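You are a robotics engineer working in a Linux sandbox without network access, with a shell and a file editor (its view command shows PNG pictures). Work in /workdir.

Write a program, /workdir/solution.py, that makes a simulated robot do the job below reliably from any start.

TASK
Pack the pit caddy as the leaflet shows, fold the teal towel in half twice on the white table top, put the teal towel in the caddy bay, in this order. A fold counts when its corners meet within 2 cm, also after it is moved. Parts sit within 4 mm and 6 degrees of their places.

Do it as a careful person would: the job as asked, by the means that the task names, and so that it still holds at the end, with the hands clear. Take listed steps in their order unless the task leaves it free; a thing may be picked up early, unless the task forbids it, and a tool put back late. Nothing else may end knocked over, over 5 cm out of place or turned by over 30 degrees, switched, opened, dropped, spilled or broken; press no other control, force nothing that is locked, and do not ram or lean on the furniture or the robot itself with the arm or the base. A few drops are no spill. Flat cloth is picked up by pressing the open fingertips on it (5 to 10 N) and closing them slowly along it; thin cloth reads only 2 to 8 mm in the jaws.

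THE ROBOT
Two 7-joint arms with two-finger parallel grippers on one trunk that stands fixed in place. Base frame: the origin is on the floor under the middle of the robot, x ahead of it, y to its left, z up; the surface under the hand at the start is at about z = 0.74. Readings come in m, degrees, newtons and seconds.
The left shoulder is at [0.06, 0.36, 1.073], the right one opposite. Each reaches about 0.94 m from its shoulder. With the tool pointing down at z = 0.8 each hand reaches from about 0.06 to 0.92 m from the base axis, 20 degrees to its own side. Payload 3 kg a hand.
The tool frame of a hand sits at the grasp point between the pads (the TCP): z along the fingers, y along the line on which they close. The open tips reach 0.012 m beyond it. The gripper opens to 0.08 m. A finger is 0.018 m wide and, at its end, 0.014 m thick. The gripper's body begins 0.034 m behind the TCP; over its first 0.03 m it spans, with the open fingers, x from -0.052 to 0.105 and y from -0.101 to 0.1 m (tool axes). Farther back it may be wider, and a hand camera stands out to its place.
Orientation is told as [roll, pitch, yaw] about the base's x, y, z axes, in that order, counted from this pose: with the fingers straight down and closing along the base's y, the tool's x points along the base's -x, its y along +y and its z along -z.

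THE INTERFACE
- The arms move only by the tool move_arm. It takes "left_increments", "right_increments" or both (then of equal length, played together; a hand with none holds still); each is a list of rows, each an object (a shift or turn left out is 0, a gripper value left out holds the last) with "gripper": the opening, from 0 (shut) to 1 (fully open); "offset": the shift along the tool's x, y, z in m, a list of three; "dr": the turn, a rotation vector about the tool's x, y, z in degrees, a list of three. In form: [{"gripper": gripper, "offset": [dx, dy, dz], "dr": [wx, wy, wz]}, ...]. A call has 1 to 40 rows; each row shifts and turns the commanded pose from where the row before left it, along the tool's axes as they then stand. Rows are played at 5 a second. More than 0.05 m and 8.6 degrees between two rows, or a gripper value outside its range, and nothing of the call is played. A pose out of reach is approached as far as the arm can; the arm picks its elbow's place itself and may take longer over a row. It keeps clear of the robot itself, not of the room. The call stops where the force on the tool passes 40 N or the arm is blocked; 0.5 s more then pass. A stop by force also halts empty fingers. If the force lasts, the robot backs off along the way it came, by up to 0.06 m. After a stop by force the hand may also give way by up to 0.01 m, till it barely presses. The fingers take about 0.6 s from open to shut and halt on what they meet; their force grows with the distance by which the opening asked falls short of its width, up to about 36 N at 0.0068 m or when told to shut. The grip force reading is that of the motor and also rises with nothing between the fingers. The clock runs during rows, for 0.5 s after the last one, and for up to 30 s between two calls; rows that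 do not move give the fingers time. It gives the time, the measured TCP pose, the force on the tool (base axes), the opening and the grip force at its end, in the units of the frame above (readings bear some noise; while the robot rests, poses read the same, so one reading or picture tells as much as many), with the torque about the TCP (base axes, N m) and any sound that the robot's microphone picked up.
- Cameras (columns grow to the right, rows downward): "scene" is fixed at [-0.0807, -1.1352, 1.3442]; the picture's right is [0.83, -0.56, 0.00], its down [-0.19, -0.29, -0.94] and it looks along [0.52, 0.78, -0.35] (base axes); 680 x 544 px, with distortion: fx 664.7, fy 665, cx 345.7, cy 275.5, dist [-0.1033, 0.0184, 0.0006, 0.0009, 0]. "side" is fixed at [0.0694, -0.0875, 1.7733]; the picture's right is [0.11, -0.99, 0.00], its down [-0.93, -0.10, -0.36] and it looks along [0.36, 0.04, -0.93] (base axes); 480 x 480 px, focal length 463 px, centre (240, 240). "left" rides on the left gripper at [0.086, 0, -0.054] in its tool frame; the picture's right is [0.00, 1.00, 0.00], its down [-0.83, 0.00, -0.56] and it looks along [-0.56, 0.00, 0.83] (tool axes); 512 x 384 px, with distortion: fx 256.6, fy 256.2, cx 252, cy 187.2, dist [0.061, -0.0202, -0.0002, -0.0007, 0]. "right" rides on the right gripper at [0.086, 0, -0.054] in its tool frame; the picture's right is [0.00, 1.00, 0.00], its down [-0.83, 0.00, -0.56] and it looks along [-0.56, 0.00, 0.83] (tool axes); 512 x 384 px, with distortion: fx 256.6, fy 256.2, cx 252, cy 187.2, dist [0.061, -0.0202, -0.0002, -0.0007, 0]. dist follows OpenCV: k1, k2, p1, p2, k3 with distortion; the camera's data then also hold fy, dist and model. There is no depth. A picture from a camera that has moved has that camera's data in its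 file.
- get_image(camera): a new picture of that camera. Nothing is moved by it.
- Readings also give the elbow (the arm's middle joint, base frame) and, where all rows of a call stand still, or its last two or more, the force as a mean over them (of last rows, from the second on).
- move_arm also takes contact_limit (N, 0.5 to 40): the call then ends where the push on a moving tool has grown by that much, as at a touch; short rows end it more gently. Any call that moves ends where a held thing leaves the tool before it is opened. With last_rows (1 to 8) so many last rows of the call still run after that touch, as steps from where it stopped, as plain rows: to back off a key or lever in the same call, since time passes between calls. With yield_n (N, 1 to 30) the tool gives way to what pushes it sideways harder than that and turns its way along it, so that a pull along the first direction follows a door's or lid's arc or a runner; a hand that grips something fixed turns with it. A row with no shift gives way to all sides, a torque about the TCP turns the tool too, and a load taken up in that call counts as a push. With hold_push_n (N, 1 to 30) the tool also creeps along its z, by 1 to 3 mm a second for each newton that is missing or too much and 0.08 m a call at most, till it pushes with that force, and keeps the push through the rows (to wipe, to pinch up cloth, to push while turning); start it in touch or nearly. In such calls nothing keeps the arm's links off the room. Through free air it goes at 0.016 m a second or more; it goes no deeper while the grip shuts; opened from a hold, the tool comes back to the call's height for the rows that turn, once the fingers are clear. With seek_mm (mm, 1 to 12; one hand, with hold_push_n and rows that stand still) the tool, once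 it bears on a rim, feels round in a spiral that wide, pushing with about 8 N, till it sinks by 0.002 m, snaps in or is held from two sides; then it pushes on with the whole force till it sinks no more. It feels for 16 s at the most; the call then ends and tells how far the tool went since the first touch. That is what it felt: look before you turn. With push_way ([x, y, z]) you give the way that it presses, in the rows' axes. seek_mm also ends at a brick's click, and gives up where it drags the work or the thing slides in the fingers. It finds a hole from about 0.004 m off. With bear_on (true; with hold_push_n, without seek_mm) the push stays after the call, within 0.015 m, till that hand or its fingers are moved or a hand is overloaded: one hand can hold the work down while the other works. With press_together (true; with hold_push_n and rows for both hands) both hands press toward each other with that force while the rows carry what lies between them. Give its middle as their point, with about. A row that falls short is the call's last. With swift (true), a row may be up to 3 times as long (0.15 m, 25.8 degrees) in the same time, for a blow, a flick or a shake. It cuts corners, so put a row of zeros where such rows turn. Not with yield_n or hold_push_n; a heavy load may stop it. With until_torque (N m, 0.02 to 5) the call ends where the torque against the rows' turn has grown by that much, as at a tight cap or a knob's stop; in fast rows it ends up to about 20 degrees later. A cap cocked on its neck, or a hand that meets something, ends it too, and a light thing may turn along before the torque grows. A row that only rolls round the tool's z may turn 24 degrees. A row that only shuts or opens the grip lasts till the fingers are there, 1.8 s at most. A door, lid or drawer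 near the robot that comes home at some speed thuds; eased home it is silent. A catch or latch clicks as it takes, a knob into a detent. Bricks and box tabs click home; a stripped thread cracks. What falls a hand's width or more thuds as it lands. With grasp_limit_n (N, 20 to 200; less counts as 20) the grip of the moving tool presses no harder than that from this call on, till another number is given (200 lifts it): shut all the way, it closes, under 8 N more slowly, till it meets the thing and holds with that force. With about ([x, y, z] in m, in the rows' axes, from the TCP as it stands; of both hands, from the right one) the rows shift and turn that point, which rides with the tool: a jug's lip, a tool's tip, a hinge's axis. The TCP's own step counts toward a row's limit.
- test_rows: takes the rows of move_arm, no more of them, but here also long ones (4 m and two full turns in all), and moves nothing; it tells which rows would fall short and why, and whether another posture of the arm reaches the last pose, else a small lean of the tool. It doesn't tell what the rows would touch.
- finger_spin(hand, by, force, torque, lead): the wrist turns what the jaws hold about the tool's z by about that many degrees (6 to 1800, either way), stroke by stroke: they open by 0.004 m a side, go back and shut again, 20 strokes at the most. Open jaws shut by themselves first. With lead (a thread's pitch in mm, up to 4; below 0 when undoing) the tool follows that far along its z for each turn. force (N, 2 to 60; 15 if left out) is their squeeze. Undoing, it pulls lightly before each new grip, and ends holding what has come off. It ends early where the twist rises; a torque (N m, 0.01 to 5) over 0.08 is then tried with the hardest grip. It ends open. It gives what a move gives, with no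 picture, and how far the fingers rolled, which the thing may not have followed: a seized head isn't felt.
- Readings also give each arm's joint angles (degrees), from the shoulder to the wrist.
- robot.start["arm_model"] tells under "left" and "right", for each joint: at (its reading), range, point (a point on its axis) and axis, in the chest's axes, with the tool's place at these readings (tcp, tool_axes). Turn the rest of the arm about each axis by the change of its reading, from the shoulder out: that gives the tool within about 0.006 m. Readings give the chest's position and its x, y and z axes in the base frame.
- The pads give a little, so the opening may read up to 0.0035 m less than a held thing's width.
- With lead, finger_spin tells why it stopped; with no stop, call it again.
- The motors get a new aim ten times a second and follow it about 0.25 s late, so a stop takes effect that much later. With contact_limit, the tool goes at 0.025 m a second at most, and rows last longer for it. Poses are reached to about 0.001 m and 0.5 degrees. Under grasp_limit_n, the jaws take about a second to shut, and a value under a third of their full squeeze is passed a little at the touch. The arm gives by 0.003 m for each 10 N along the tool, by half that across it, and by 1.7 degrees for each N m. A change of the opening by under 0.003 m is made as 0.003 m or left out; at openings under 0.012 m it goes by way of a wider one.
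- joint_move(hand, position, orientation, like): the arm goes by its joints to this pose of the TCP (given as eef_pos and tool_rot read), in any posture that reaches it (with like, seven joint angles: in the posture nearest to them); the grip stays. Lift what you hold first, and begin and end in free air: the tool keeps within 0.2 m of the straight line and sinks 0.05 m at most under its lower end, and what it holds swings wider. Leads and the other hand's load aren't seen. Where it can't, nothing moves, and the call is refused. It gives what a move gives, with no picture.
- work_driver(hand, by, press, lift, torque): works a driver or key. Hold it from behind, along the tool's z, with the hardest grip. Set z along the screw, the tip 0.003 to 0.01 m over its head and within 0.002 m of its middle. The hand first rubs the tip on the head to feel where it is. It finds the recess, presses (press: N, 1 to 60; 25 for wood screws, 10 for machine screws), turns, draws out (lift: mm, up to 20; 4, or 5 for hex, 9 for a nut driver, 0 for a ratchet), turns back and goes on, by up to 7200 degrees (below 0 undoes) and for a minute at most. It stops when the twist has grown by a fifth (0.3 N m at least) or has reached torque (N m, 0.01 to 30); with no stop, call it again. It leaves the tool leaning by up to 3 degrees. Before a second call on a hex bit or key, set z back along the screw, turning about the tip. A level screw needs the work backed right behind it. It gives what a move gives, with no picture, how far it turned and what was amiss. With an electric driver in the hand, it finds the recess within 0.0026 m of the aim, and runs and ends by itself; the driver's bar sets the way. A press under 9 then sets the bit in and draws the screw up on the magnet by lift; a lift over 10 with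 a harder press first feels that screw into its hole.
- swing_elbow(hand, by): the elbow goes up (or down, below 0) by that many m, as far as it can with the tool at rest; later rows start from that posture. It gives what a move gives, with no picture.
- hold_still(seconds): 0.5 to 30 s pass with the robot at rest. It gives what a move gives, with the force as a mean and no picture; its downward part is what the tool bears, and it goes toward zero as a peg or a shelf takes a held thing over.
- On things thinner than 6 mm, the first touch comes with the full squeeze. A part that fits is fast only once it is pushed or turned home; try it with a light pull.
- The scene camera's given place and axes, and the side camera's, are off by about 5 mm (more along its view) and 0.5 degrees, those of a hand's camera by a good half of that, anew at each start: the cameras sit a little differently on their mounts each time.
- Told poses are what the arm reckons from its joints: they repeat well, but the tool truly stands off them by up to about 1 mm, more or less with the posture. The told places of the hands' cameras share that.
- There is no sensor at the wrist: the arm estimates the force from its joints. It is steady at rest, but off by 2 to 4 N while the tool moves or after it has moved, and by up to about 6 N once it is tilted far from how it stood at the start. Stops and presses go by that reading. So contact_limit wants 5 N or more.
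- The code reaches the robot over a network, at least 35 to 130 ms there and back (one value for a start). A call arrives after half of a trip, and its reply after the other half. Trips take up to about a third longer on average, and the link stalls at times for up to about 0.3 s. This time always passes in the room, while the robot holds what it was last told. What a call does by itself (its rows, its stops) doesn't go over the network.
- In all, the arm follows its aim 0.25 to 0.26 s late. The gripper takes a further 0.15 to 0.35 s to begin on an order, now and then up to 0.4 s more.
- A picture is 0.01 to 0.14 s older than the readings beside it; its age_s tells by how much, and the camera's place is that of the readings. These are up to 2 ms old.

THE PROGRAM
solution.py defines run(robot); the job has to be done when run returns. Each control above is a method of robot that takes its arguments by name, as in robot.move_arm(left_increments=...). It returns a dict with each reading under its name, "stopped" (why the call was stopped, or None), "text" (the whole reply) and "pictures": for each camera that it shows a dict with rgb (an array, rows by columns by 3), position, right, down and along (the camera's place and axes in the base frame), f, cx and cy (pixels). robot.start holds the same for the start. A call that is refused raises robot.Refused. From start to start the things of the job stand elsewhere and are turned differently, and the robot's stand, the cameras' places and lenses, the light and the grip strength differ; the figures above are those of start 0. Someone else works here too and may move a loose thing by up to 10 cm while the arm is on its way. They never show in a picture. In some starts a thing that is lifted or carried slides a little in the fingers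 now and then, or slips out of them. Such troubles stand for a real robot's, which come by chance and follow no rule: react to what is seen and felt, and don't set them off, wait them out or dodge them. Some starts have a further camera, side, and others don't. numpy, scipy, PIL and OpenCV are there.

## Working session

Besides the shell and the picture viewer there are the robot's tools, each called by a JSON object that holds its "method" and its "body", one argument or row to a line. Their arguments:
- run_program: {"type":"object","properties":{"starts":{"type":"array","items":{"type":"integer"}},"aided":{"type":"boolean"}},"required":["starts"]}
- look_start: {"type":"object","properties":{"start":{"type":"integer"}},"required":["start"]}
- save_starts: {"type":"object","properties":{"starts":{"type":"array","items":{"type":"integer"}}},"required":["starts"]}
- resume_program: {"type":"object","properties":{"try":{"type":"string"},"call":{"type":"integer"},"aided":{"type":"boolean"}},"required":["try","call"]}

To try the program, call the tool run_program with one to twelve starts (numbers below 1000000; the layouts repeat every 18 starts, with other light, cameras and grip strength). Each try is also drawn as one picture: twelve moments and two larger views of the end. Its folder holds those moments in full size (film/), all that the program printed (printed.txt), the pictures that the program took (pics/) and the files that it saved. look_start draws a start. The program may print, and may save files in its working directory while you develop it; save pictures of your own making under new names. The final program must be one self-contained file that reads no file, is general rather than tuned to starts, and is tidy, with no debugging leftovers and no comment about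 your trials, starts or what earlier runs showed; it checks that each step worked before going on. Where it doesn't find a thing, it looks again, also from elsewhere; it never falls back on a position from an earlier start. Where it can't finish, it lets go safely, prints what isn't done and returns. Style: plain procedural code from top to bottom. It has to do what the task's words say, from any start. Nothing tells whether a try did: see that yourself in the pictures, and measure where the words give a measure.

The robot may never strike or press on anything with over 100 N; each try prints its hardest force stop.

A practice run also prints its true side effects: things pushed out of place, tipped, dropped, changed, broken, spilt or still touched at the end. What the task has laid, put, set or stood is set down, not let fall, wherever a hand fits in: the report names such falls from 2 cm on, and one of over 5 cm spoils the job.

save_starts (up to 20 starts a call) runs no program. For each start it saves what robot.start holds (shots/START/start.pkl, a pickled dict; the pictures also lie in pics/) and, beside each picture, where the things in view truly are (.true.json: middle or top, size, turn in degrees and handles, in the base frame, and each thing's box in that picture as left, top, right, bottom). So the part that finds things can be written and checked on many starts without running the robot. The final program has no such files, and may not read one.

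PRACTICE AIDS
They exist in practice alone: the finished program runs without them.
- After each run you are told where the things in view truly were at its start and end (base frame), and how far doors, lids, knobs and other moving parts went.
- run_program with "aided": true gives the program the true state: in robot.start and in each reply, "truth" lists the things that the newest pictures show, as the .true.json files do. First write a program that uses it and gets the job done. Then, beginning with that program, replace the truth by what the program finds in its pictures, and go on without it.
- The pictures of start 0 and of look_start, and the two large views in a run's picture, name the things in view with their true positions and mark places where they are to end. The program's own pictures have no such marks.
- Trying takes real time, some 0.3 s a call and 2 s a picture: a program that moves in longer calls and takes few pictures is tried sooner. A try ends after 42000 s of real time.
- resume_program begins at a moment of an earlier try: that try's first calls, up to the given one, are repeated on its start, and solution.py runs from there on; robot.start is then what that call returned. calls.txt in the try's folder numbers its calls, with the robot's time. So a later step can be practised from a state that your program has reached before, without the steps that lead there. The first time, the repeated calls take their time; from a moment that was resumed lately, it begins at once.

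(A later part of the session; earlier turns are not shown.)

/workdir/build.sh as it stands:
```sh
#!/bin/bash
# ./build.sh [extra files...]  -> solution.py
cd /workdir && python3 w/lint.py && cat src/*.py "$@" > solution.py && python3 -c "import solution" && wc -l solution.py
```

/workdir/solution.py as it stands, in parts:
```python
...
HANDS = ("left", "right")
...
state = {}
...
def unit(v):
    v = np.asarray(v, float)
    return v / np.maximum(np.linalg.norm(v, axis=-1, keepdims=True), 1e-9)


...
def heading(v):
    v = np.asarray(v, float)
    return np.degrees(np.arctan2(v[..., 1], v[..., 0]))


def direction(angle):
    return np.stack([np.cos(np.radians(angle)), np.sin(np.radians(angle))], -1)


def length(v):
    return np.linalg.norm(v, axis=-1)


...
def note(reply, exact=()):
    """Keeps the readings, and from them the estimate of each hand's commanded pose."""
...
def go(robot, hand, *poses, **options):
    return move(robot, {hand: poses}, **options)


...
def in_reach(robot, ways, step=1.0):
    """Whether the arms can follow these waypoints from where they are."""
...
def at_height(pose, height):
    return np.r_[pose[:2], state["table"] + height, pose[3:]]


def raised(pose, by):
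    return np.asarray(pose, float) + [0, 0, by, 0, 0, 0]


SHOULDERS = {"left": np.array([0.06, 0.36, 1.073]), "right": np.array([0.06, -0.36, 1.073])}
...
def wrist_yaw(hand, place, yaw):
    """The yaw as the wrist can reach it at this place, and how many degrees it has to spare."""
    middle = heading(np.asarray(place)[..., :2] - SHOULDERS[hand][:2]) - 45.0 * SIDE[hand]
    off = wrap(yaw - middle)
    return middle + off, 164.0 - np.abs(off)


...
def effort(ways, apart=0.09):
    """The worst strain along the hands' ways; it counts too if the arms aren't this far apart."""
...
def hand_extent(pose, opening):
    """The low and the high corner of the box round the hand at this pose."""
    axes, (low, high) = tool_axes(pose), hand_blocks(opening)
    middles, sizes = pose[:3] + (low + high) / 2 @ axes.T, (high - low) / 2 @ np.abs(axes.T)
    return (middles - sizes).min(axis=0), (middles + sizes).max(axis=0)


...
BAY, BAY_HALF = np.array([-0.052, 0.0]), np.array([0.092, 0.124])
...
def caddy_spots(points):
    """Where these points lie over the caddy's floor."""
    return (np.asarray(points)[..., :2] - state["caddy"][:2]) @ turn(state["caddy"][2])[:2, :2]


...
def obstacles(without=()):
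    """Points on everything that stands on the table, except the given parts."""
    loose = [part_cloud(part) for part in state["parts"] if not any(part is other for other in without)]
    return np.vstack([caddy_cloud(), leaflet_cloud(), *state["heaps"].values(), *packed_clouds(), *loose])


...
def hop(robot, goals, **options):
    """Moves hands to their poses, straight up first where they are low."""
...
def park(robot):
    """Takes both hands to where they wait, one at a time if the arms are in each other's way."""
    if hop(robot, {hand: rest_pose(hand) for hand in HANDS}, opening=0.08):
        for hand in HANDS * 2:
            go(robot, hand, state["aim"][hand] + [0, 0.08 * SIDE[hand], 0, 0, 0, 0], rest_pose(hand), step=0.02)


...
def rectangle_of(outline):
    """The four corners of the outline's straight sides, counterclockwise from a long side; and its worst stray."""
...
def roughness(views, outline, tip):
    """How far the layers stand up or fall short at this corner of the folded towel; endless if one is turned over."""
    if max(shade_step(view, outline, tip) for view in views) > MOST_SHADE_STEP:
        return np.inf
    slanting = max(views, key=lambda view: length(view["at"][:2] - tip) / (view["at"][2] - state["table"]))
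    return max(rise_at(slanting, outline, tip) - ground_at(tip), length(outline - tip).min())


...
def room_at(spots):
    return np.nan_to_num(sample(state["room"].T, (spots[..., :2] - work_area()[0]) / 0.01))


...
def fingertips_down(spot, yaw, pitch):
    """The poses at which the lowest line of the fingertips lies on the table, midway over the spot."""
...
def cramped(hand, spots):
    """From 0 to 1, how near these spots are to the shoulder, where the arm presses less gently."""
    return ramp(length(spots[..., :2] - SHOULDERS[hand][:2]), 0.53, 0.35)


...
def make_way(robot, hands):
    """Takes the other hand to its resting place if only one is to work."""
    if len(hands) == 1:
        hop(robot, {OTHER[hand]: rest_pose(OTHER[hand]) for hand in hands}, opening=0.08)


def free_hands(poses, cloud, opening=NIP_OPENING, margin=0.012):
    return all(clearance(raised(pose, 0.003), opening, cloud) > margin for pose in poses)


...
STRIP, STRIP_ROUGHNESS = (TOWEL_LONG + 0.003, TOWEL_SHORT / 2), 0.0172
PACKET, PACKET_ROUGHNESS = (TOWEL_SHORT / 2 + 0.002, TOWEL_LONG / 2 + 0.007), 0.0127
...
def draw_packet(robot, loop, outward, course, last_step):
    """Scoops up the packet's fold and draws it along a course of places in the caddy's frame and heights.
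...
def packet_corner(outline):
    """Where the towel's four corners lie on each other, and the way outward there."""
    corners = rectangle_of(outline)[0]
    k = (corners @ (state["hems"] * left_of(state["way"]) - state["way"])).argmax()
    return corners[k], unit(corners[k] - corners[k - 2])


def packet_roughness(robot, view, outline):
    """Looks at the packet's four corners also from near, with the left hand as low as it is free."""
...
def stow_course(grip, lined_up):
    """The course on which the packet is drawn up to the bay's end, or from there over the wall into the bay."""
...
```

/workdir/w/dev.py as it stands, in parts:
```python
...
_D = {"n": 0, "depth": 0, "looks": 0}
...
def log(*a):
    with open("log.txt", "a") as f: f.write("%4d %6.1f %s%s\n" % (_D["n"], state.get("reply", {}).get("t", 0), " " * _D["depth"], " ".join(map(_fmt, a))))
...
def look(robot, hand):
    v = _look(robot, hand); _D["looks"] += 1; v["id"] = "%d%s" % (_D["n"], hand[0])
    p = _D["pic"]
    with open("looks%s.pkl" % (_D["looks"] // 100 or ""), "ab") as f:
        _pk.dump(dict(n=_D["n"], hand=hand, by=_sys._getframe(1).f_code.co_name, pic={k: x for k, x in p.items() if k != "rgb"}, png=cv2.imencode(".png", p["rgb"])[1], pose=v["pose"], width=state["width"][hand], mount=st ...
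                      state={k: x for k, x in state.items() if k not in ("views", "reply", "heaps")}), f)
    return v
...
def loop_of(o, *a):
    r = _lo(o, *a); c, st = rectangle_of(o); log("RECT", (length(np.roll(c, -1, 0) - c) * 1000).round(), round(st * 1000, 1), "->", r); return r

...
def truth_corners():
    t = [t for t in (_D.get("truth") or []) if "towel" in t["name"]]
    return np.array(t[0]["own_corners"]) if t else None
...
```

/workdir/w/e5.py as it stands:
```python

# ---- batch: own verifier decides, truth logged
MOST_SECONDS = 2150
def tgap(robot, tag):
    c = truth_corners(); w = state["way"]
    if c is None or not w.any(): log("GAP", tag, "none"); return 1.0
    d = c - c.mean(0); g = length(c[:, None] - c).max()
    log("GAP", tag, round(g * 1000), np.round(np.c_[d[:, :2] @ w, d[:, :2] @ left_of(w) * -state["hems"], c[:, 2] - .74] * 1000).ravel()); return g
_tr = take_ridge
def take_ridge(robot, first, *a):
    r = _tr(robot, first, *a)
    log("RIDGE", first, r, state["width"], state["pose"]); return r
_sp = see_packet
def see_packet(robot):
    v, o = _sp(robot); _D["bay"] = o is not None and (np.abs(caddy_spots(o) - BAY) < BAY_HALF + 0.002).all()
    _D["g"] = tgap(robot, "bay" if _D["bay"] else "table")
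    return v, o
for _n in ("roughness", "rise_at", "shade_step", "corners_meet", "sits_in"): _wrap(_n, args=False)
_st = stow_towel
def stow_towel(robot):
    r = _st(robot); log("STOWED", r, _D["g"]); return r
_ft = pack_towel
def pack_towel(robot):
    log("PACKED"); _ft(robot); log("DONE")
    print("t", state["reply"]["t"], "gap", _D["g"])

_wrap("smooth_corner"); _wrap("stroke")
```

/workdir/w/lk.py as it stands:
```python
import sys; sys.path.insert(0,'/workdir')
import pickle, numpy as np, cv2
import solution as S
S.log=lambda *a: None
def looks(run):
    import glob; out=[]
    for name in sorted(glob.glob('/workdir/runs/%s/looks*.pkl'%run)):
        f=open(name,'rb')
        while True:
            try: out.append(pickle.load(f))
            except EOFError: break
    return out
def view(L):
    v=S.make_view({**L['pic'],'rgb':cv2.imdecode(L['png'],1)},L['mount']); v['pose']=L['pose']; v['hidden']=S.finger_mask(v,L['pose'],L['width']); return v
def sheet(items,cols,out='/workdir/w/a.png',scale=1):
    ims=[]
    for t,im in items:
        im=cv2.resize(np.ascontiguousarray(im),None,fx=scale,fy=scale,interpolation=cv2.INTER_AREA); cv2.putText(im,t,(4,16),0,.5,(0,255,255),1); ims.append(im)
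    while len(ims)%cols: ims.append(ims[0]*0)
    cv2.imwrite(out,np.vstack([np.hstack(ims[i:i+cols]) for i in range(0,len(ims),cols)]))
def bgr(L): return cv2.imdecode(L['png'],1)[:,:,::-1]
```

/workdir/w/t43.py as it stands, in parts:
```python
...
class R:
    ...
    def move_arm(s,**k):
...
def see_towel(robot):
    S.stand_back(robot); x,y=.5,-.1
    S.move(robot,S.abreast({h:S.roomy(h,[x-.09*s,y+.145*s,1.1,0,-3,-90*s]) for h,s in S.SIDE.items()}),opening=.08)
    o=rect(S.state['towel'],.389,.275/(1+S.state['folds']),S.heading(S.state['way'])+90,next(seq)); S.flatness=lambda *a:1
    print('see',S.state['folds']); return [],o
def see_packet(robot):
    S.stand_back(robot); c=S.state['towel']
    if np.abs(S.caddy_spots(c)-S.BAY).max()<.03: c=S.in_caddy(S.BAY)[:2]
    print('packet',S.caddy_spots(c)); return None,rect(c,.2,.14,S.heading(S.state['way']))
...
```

View /workdir/w/m_108_146.png

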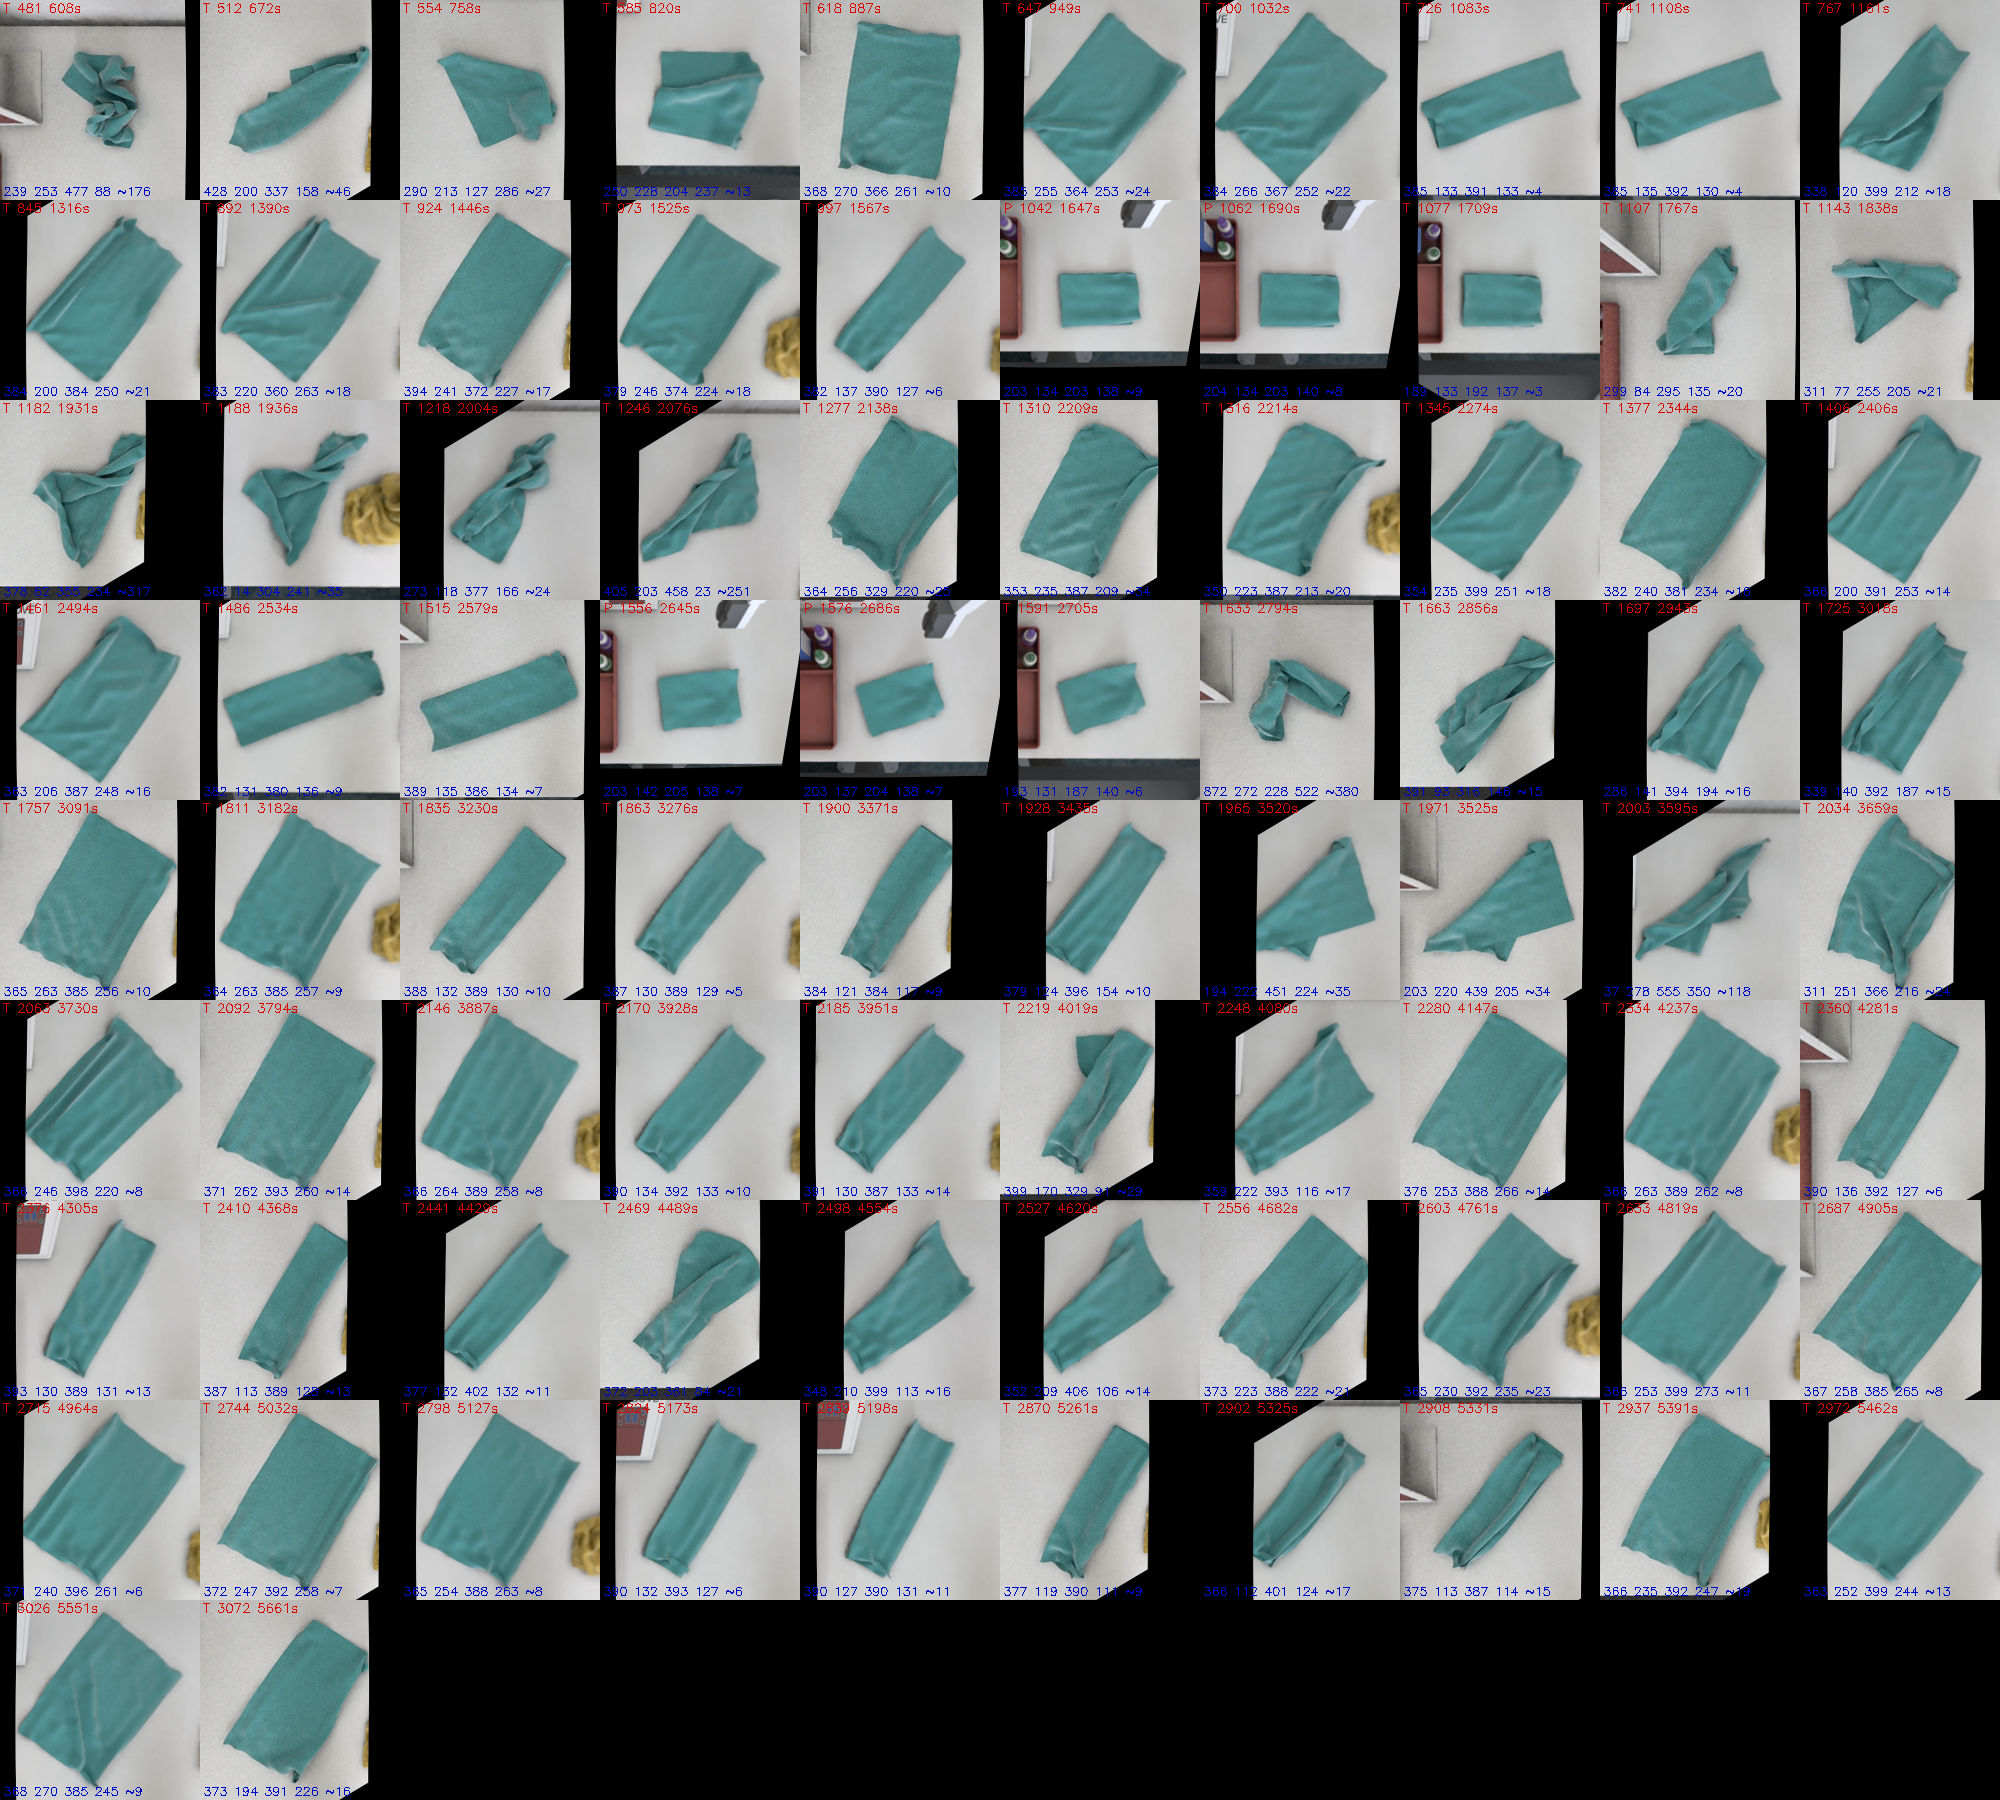

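View /workdir/w/m_108_139.png

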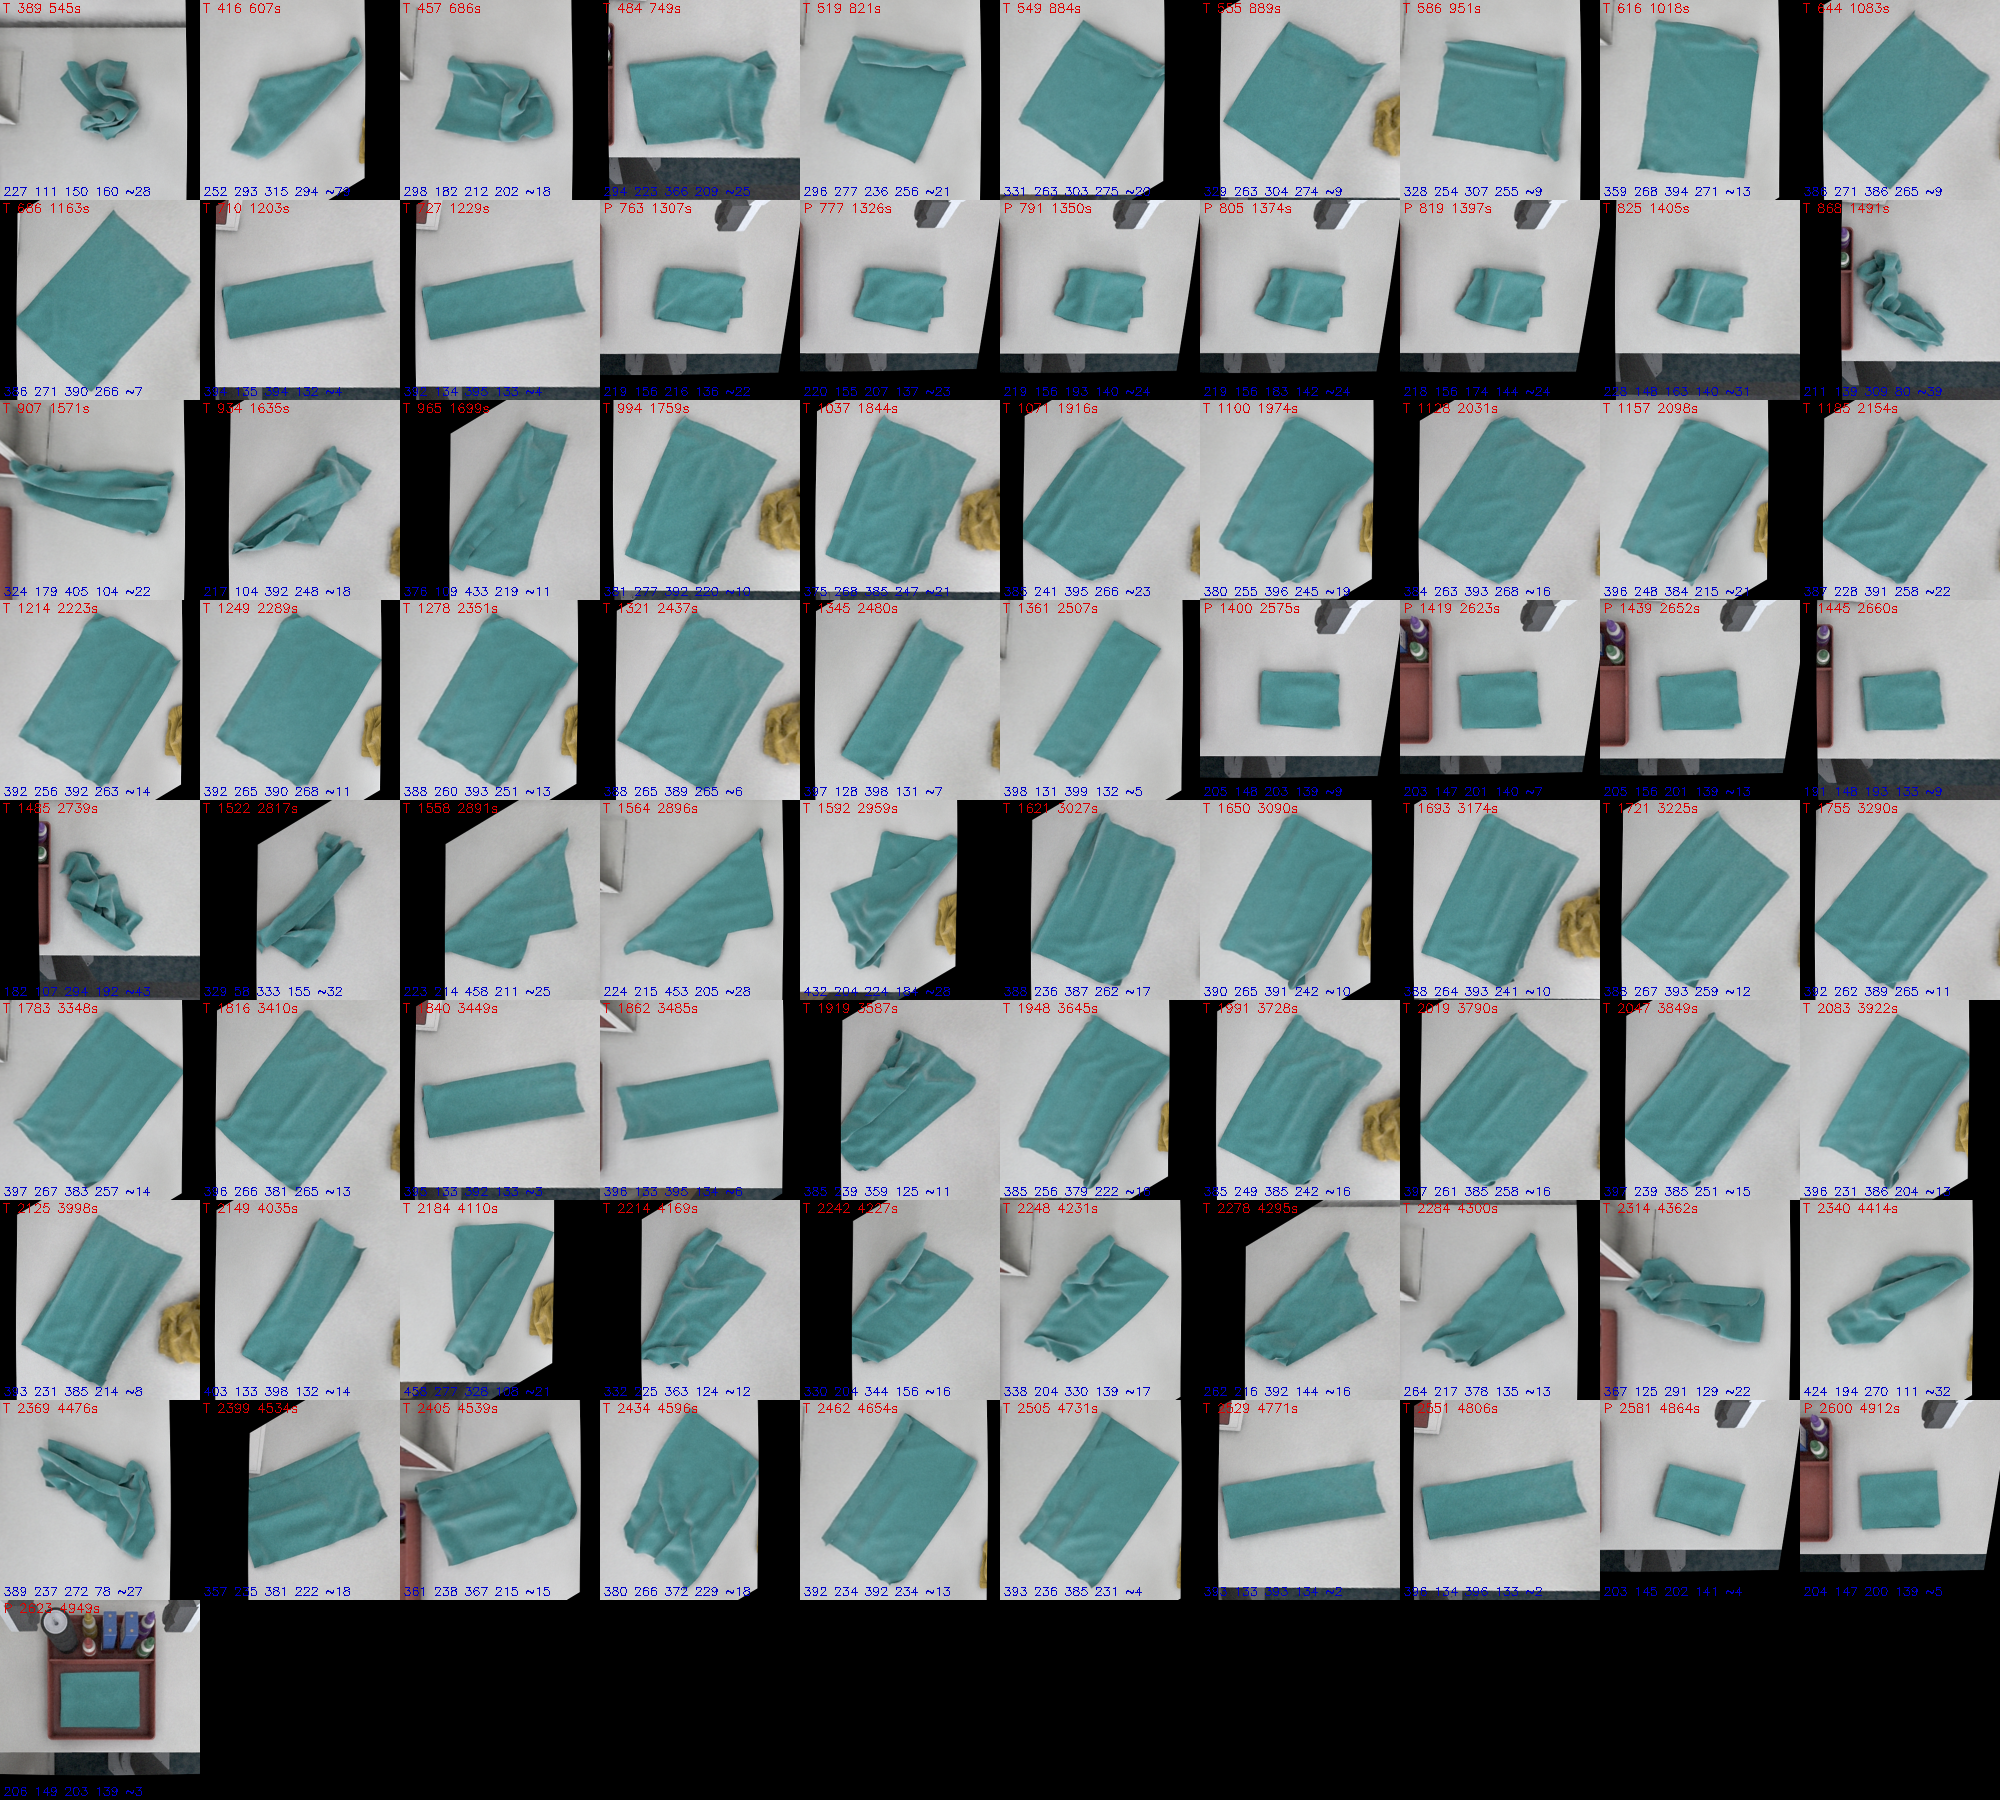

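```bash
cd /workdir && grep -n "^def clearance" -B28 -A14 src/*.py | cut -d- -f3- | cut -c1-170; grep -n "^def wrist_yaw" -A12 src/*.py | cut -d- -f3-; grep -n "^def effort" -A32 src/*.py | cut -d- -f3-; grep -n "^def raised" -A4 src/*.py | cut -d- -f3-; grep -n "^def fine_paths" -A16 src/*.py | cut -d- -f3-;  grep -n "^def mind_elbow" -A22 src/*.py | cut -d- -f3-
```

```text
    return np.max(worst, axis=(0, -1))


def hand_blocks(opening):
    """The hand as boxes in its tool frame: low corners and high corners."""
    half = opening / 2
    blocks = [([-0.020, -0.102, -0.055], [0.020, 0.102, -0.034]),
              ([-0.030, -0.103, -0.125], [0.030, 0.103, -0.055]),
              ([-0.052, -0.030, -0.090], [-0.030, 0.030, -0.050]),
              ([0.072, -0.016, -0.082], [0.108, 0.016, -0.043]),
              ([0.030, -0.007, -0.105], [0.060, 0.007, -0.079]),
              ([0.060, -0.007, -0.090], [0.080, 0.007, -0.069]),
              ([-0.060, -0.090, -0.170], [0.060, 0.090, -0.125]),
              ([-0.075, -0.075, -0.290], [0.075, 0.075, -0.170])]
    for thick, top, bottom in ((0.015, -0.008, 0.012), (0.019, -0.014, -0.008), (0.023, -0.02, -0.014),
                               (0.027, -0.034, -0.02)):
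        blocks.append(([-0.010, half, top], [0.010, half + thick, bottom]))
        blocks.append(([-0.010, -half - thick, top], [0.010, -half, bottom]))
    return np.array(blocks, np.float32).transpose(1, 0, 2)


def hand_extent(pose, opening):
    """The low and the high corner of the box round the hand at this pose."""
    axes, (low, high) = tool_axes(pose), hand_blocks(opening)
    middles, sizes = pose[:3] + (low + high) / 2 @ axes.T, (high - low) / 2 @ np.abs(axes.T)
    return (middles - sizes).min(axis=0), (middles + sizes).max(axis=0)


src/c_move.py:202:def clearance(pose, opening, cloud):
    """The least distance from the hand at this pose to the cloud's points; 0 at the table or a wall."""
    low, high = hand_extent(pose, opening)
    if low[2] < state["table"] + 0.001 or (high[:2] > state["walls"]).any():
        return 0.0
    low, high = hand_blocks(opening)
    local = ((cloud - pose[:3]) @ tool_axes(pose)).astype(np.float32)
    local = local[(np.abs(local[:, :2]).max(axis=1) < 0.14) & (local[:, 2] < 0.045)]
    if not len(local):
        return 0.03
    outside = np.maximum(np.maximum(low - local[:, None], local[:, None] - high), 0)
    return min(0.03, float(np.sqrt((outside ** 2).sum(axis=2).min())))
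src/c_move.py:128:def wrist_yaw(hand, place, yaw):
    """The yaw as the wrist can reach it at this place, and how many degrees it has to spare."""
    middle = heading(np.asarray(place)[..., :2] - SHOULDERS[hand][:2]) - 45.0 * SIDE[hand]
    off = wrap(yaw - middle)
    return middle + off, 164.0 - np.abs(off)


def wrist_posture(hand, poses):
    """How far the wrist is from the shoulder, and by about how many degrees the hand bends down from the forearm."""
    fingers = tool_axes(poses)[..., 2]
    wrist = poses[..., :3] - 0.207 * fingers - SHOULDERS[hand]
    stretch = length(wrist)
    return stretch, 10 + 100 * stretch - np.degrees(np.arcsin(dot(fingers[..., :2], unit(wrist[..., :2]))))
src/c_move.py:167:def effort(ways, apart=0.09):
    """The worst strain along the hands' ways; it counts too if the arms aren't this far apart."""
    worst = [strain(hand, poses) for hand, poses in ways.items()]
    if len(ways) == 2:
        left, right = (arm_points(hand, ways[hand]) for hand in HANDS)
        gaps = length(left[..., None, :] - right[..., None, :, :]) - ARM_RADII - ARM_RADII[:, None]
        worst.append((apart - gaps.min(axis=(-2, -1))) / 0.08)
    return np.max(worst, axis=(0, -1))


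def hand_blocks(opening):
    """The hand as boxes in its tool frame: low corners and high corners."""
    half = opening / 2
    blocks = [([-0.020, -0.102, -0.055], [0.020, 0.102, -0.034]),
              ([-0.030, -0.103, -0.125], [0.030, 0.103, -0.055]),
              ([-0.052, -0.030, -0.090], [-0.030, 0.030, -0.050]),
              ([0.072, -0.016, -0.082], [0.108, 0.016, -0.043]),
              ([0.030, -0.007, -0.105], [0.060, 0.007, -0.079]),
              ([0.060, -0.007, -0.090], [0.080, 0.007, -0.069]),
              ([-0.060, -0.090, -0.170], [0.060, 0.090, -0.125]),
              ([-0.075, -0.075, -0.290], [0.075, 0.075, -0.170])]
    for thick, top, bottom in ((0.015, -0.008, 0.012), (0.019, -0.014, -0.008), (0.023, -0.02, -0.014),
                               (0.027, -0.034, -0.02)):
        blocks.append(([-0.010, half, top], [0.010, half + thick, bottom]))
        blocks.append(([-0.010, -half - thick, top], [0.010, -half, bottom]))
    return np.array(blocks, np.float32).transpose(1, 0, 2)


def hand_extent(pose, opening):
    """The low and the high corner of the box round the hand at this pose."""
    axes, (low, high) = tool_axes(pose), hand_blocks(opening)
    middles, sizes = pose[:3] + (low + high) / 2 @ axes.T, (high - low) / 2 @ np.abs(axes.T)
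    return (middles - sizes).min(axis=0), (middles + sizes).max(axis=0)
src/c_move.py:120:def raised(pose, by):
    return np.asarray(pose, float) + [0, 0, by, 0, 0, 0]


SHOULDERS = {"left": np.array([0.06, 0.36, 1.073]), "right": np.array([0.06, -0.36, 1.073])}
src/c_move.py:29:def fine_paths(ways, step, swing):
    """Each hand's waypoints cut into equally many steps, from its commanded pose on."""
    paths = {hand: [state["aim"][hand]] for hand in ways}
    for goals in zip(*ways.values()):
        gaps = [np.asarray(goal, float) - paths[hand][-1] for hand, goal in zip(ways, goals)]
        count = max(max(np.linalg.norm(gap[:3]) / step, np.hypot(abs(gap[3]) + abs(gap[5]), gap[4]) / swing)
                    for gap in gaps)
        for hand, goal in zip(ways, goals):
            paths[hand] += list(segment(paths[hand][-1], goal, max(int(np.ceil(count)), 1) + 1)[1:])
    return paths


def wall_gap(elbow):
    """How far an elbow may still swing before the arm touches the wall on the left."""
    return state["walls"][1] - 0.055 - np.asarray(elbow)[..., 1]


src/c_move.py:46:def mind_elbow(robot, hand):
    """Raises an elbow that has swung outward, away from the wall beside the robot."""
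    elbow = state["reply"][hand + "_elbow"]
    astray = SIDE[hand] * (elbow - arm_points(hand, state["pose"][hand])[0])[1]
    if astray > (0.015 if wall_gap(elbow) < 0.08 else 0.07):
        note(robot.swing_elbow(hand=hand, by=0.2))


def roomy(hand, pose):
    """The pose, moved ahead till the elbow no longer has to swing back behind the shoulder."""
    pose = np.array(pose, float)
    while arm_points(hand, pose)[0, 0] < SHOULDERS[hand][0] - 0.005:
        pose[0] += 0.01
    return pose


def off_walls(pose):
    """The pose, drawn back by as much as the hand would come too near to a wall."""
    beyond = hand_extent(pose, 0.08)[1][:2] - state["walls"] - [0.01, 0.05]
    return pose - np.r_[np.maximum(beyond, 0), 0, 0, 0, 0]


def move(robot, ways, step=0.04, opening=None, **options):
```

```bash
cd /workdir/w && cat > e7a.py <<'EOF'


def press_height(robot, hand, pose):
    if go(robot, hand, at_height(state["aim"][hand], 0.034), raised(pose, 0.022), raised(pose, 0.009), step=0.03):
        return np.nan
    note(robot.move_arm(**{hand + "_increments": [{}] * 7}, hold_push_n=5), exact=[hand])
    first = state["pose"][hand][2], state["reply"].get(hand + "_force", [0, 0, 0])[2]
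    note(robot.move_arm(**{hand + "_increments": [{}] * 3}, hold_push_n=5), exact=[hand])
    return np.r_[first[0] * 1000 - 752, first[1], state["pose"][hand][2] * 1000 - 752, state["reply"].get(hand + "_force", [0, 0, 0])[2],
                 state["pose"][hand][[0, 1, 3, 4, 5]], state["reply"].get(hand + "_torque", [0, 0, 0])[:2]]


def feel_corner(robot, tip, outward, depths=(0.055, 0.036, 0.021, 0.007)):
    plans, cloud = [], obstacles()
    beside = tip + 0.035 * direction(heading(outward) + np.array([0, -70, 70]))
    spots = np.vstack([tip - np.outer(depths, outward), beside[np.minimum(room_at(beside), 0.04).argmax()]])
    for hand, side in product(HANDS, (0, 180, -90, 90)):
        poses = fingertips_down(spots, wrist_yaw(hand, tip, heading(outward) + side)[0], 0)
        load = effort({hand: poses})
        if load < 1.3 and length(tip - SHOULDERS[hand][:2]) > 0.34:
            cost = max(load, 0.5) + 0.6 * cramped(hand, tip) + 0.003 * (side % 180)
            plans.append((cost + 0.0005 * abs(poses[0, 5] - state["aim"][hand][5]), hand, poses))
    for _, hand, poses in sorted(plans, key=lambda plan: plan[0]):
        if free_hands(poses, cloud, 0, 0.004):
            make_way(robot, [hand])
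            if in_reach(robot, {hand: [raised(poses[0], 0.16), *raised(poses, 0.003)]}):
                if hop(robot, {hand: raised(poses[0], 0.16)}, opening=0) or go(robot, hand, raised(poses[0], 0.022), step=0.03):
                    return None
                heights = [press_height(robot, hand, pose) for pose in poses]
                go(robot, hand, raised(state["aim"][hand], 0.16))
                return hand, heights
    return None


def low_view(robot, tip, outward):
    plans, cloud = [], obstacles()
    for hand, pitch, askew in product(HANDS, (-35, -25, -12), (0, -25, 25)):
        way = direction(heading(-outward) + askew)
        pose = np.r_[tip + 0.005 * way, state["table"] + 0.042, 0, pitch, wrist_yaw(hand, tip, heading(way))[0]]
        pose[2] += max(state["table"] + 0.012 - hand_extent(pose, 0.08)[0][2], 0)
        load = effort({hand: pose[None]})
        if load < 1.1:
            plans.append((max(load, .6) + 0.02 * pitch + 0.006 * abs(askew), hand, pose))
    for _, hand, pose in sorted(plans, key=lambda plan: plan[0])[:8]:
        if free_hands([pose, raised(pose, 0.05), raised(pose, .14)], cloud, 0.08):
            make_way(robot, [hand])
            if in_reach(robot, {hand: [raised(pose, 0.14), pose]}):
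                if hop(robot, {hand: raised(pose, 0.14)}, opening=0.08) or go(robot, hand, pose, step=0.03):
                    return None
                v = look(robot, hand)
                go(robot, hand, raised(pose, 0.14))
                return v
    return None
EOF
cat > e7.py <<'EOF'

MOST_SECONDS = 2600
def safe(f, *a):
    try: return f(*a)
    except Unfinished: raise
    except Exception: log("EXC", _tb.format_exc()); return None
def record(**k):
    with open("feel.pkl", "ab") as f: _pk.dump(dict(k, n=_D["n"], t=state["reply"]["t"], way=state["way"]), f)
def vid(v): return None if v is None else v.get("id")
_pm = pair_merit
def pair_merit(outline, a, b):
    m, c = _pm(outline, a, b), truth_corners()
    if c is None: return m
    (i, di), (j, dj) = ((length(c[:, :2] - p).argmin(), length(c[:, :2] - p).min()) for p in (a, b))
    return m * (4 if max(di, dj) < 0.025 and (i - j) % 2 else 1)
_co = corners_of
def corners_of(outline, views):
    cs, c = _co(outline, views), truth_corners()
    if c is not None:
        for k in cs: k["score"] = max(k["score"], .8) if length(c[:, :2] - k["tip"]).min() < 0.022 else k["score"] * .5
    return sorted(cs, key=lambda k: -k["score"])
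_sm = smooth_towel
def smooth_towel(robot, views, outline):
    views, outline = _sm(robot, views, outline)
    if state["folds"] == 1 and loop_of(outline, state["way"], *STRIP):
        tips = rectangle_of(outline)[0]; sides = unit(np.roll(tips, -1, axis=0) - tips); before = truth_corners(); recs = []
        if before is not None and max(length(before[0] - before[1]), length(before[2] - before[3])) > 0.07 and not _ns(views, outline): return views, outline
        for k in sorted(np.argsort(tips @ state["way"])[:2], key=lambda k: tips[k, 1]):
            out = unit(sides[k - 1] - sides[k])
            recs.append(dict(kind="strip", tip=tips[k], out=out, before=before, rough=roughness(views, outline, tips[k]), views=[vid(v) for v in views],
                             outline=outline, feel=safe(feel_corner, robot, tips[k], out)))
            log("FEEL", recs[-1]["feel"])
        views, outline = see_towel(robot)
        for r in recs: record(**r, after=truth_corners(), rough2=roughness(views, outline, r["tip"]), views2=[vid(v) for v in views], outline2=outline)
    return views, outline
_ns = neat_strip
def neat_strip(views, outline):
    c = truth_corners()
    if c is not None and max(length(c[0] - c[1]), length(c[2] - c[3])) < 0.034: return loop_of(outline, state["way"], *STRIP)
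    return _ns(views, outline)
def stow_towel(robot):
    lined_up, felt = False, False
    for _ in range(6):
        view, outline = see_packet(robot)
        packet = outline is not None and loop_of(outline, state["way"], *PACKET, 0.020)
        if not packet: break
        if (np.abs(caddy_spots(outline) - BAY) < BAY_HALF + 0.002).all():
            record(kind="bay", rough=packet_roughness(robot, view, outline), after=truth_corners(), outline=outline, views=[vid(view)]); break
        course = stow_course(caddy_spots(packet[0] - 0.02 * packet[1]), lined_up)
        if lined_up and not felt:
            felt = True
            tip, _o = packet_corner(outline); tips = rectangle_of(outline)[0]; sides = unit(np.roll(tips, -1, axis=0) - tips); k = length(tips - tip).argmin()
            out = unit(sides[k - 1] - sides[k])
            r = dict(kind="packet", tip=tip, out=out, before=truth_corners(), outline=outline, views=[vid(view)], rough=packet_roughness(robot, view, outline))
            r["feel"] = safe(feel_corner, robot, tip, out); log("FEEL", r["feel"])
            r["low"] = vid(safe(low_view, robot, tip, out))
            view, outline = see_packet(robot)
            if outline is None: break
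            record(**r, after=truth_corners(), rough2=packet_roughness(robot, view, outline), views2=[vid(view)], outline2=outline)
        if draw_packet(robot, *packet, course, 0.012 if lined_up else 0.003):
            state["towel"], lined_up = state["aim"]["left"][:2] - 0.08 * state["way"], True
    log("STOWED", False, _D["g"])
    return False
EOF
cd .. && cp solution.py /tmp/keep.py && cat src/*.py w/e7a.py > solution.py && cd w && sed '/^S.state\[.towel.\]=np.array/d' t43.py > t99.py && cat >> t99.py <<'EOF'
print(S.state['caddy'],S.state['front'])
S.look=lambda r,h:(h,S.state['aim'][h].round(3))
cy=S.state['caddy']
for tip,o in (((cy[0]-.125,cy[1]-.41),-135),((cy[0]+.02,cy[1]-.41),-45),((.35,cy[1]-.36),-165),((.68,cy[1]-.58),-75),((.72,cy[1]-.55),15),((.42,cy[1]-.3),105),((.55,cy[1]-.65),-45),((.55,cy[1]-.26),45)):
    S.park(r); t=time.time(); n=r.n
    f=S.feel_corner(r,np.array(tip),S.direction(o)); print(np.round(tip,2),o,f and (f[0],f[1][0][4:9].round(3),f[1][-1][4:6].round(3)),S.low_view(r,np.array(tip),S.direction(o)),round(time.time()-t,1),r.n-n)
EOF
python3 t99.py; cd .. && ./build.sh w/dev.py w/e5.py w/e7a.py w/e7.py
```

```text
[0.50964144 0.4314478  0.38664758] 0.32360579027166353
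[0.38 0.02] -135 ('right', array([ 0.424,  0.06 ,  0.   ,  0.   , 45.   ]), array([ 0.36 , -0.003])) ('left', array([ 3.88e-01,  2.50e-02,  7.82e-01,  0.00e+00, -3.50e+01,  4.50e+01])) 0.0 26
[0.53 0.02] -45 ('left', array([  0.491,   0.06 ,  -0.   ,   0.   , -45.   ]), array([ 0.554, -0.003])) ('right', array([ 5.26e-01,  2.50e-02,  7.82e-01,  0.00e+00, -3.50e+01,  1.35e+02])) 0.0 27
[0.35 0.07] -165 ('right', array([ 0.403,  0.086,  0.   ,  0.   , 15.   ]), array([0.347, 0.037])) ('left', array([  0.355,   0.073,   0.782,   0.   , -35.   ,  15.   ])) 0.0 26
[ 0.68 -0.15] -75 ('right', array([ 6.66e-01, -9.50e-02,  0.00e+00,  0.00e+00,  1.05e+02]), array([ 0.689, -0.182])) ('right', array([  0.679,  -0.144,   0.782,  -0.   , -35.   , 105.   ])) 0.0 24
[ 0.72 -0.12] 15 ('right', array([ 0.667, -0.133,  0.   ,  0.   , 15.   ]), array([ 0.754, -0.109])) ('right', array([ 7.15e-01, -1.20e-01,  7.82e-01,  0.00e+00, -1.20e+01,  1.95e+02])) 0.0 26
[0.42 0.13] 105 ('right', array([4.34e-01, 7.80e-02, 0.00e+00, 0.00e+00, 1.05e+02]), array([0.411, 0.165])) ('left', array([  0.421,   0.127,   0.782,   0.   , -35.   , -75.   ])) 0.1 27
[ 0.55 -0.22] -45 ('left', array([   0.511,   -0.18 ,   -0.   ,    0.   , -135.   ]), array([ 0.582, -0.204])) None 0.1 20
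[0.55 0.17] 45 ('left', array([ 0.511,  0.133,  0.   ,  0.   , 45.   ]), array([0.575, 0.196])) ('left', array([   0.546,    0.168,    0.782,   -0.   ,  -35.   , -135.   ])) 0.0 26
dup []
undefined set() shadow set()
unused [] long lines 0
2749 solution.py
```

```bash
cd /workdir && grep -c "^def record\|^def safe\|^def vid\|^def low_view\|^def press_height\|^def feel_corner" solution.py; grep -n "^def look_from" -A14 src/*.py | cut -d- -f3-
```

```text
6
src/f_survey.py:92:def look_from(robot, hand, pose):
    hop(robot, {hand: pose, OTHER[hand]: rest_pose(OTHER[hand])}, opening=0.08)
    return look(robot, hand)


def table_cells(gap):
    """Points on the table round the caddy and on the floor of its bay."""
    x, y = state["caddy"][:2]
    cells = block([x - 0.24, y - 0.64, state["table"]], [x + 0.48, y + 0.34, state["table"]], gap)
    spots = caddy_spots(cells)
    in_bay = (np.abs(spots - BAY) < BAY_HALF - 0.01).all(axis=1)
    cells[in_bay, 2] += CADDY_FLOOR
    ahead, aside = ((cells[:, :2] - state["leaflet"][:2]) @ turn(state["leaflet"][2])[:2, :2]).T
    on_leaflet = (ahead > -0.005) & (np.abs(aside) < LEAFLET_HALF)
    return cells[(in_bay | (np.abs(spots) > CADDY_HALF + 0.01).any(axis=1)) & ~on_leaflet]
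```

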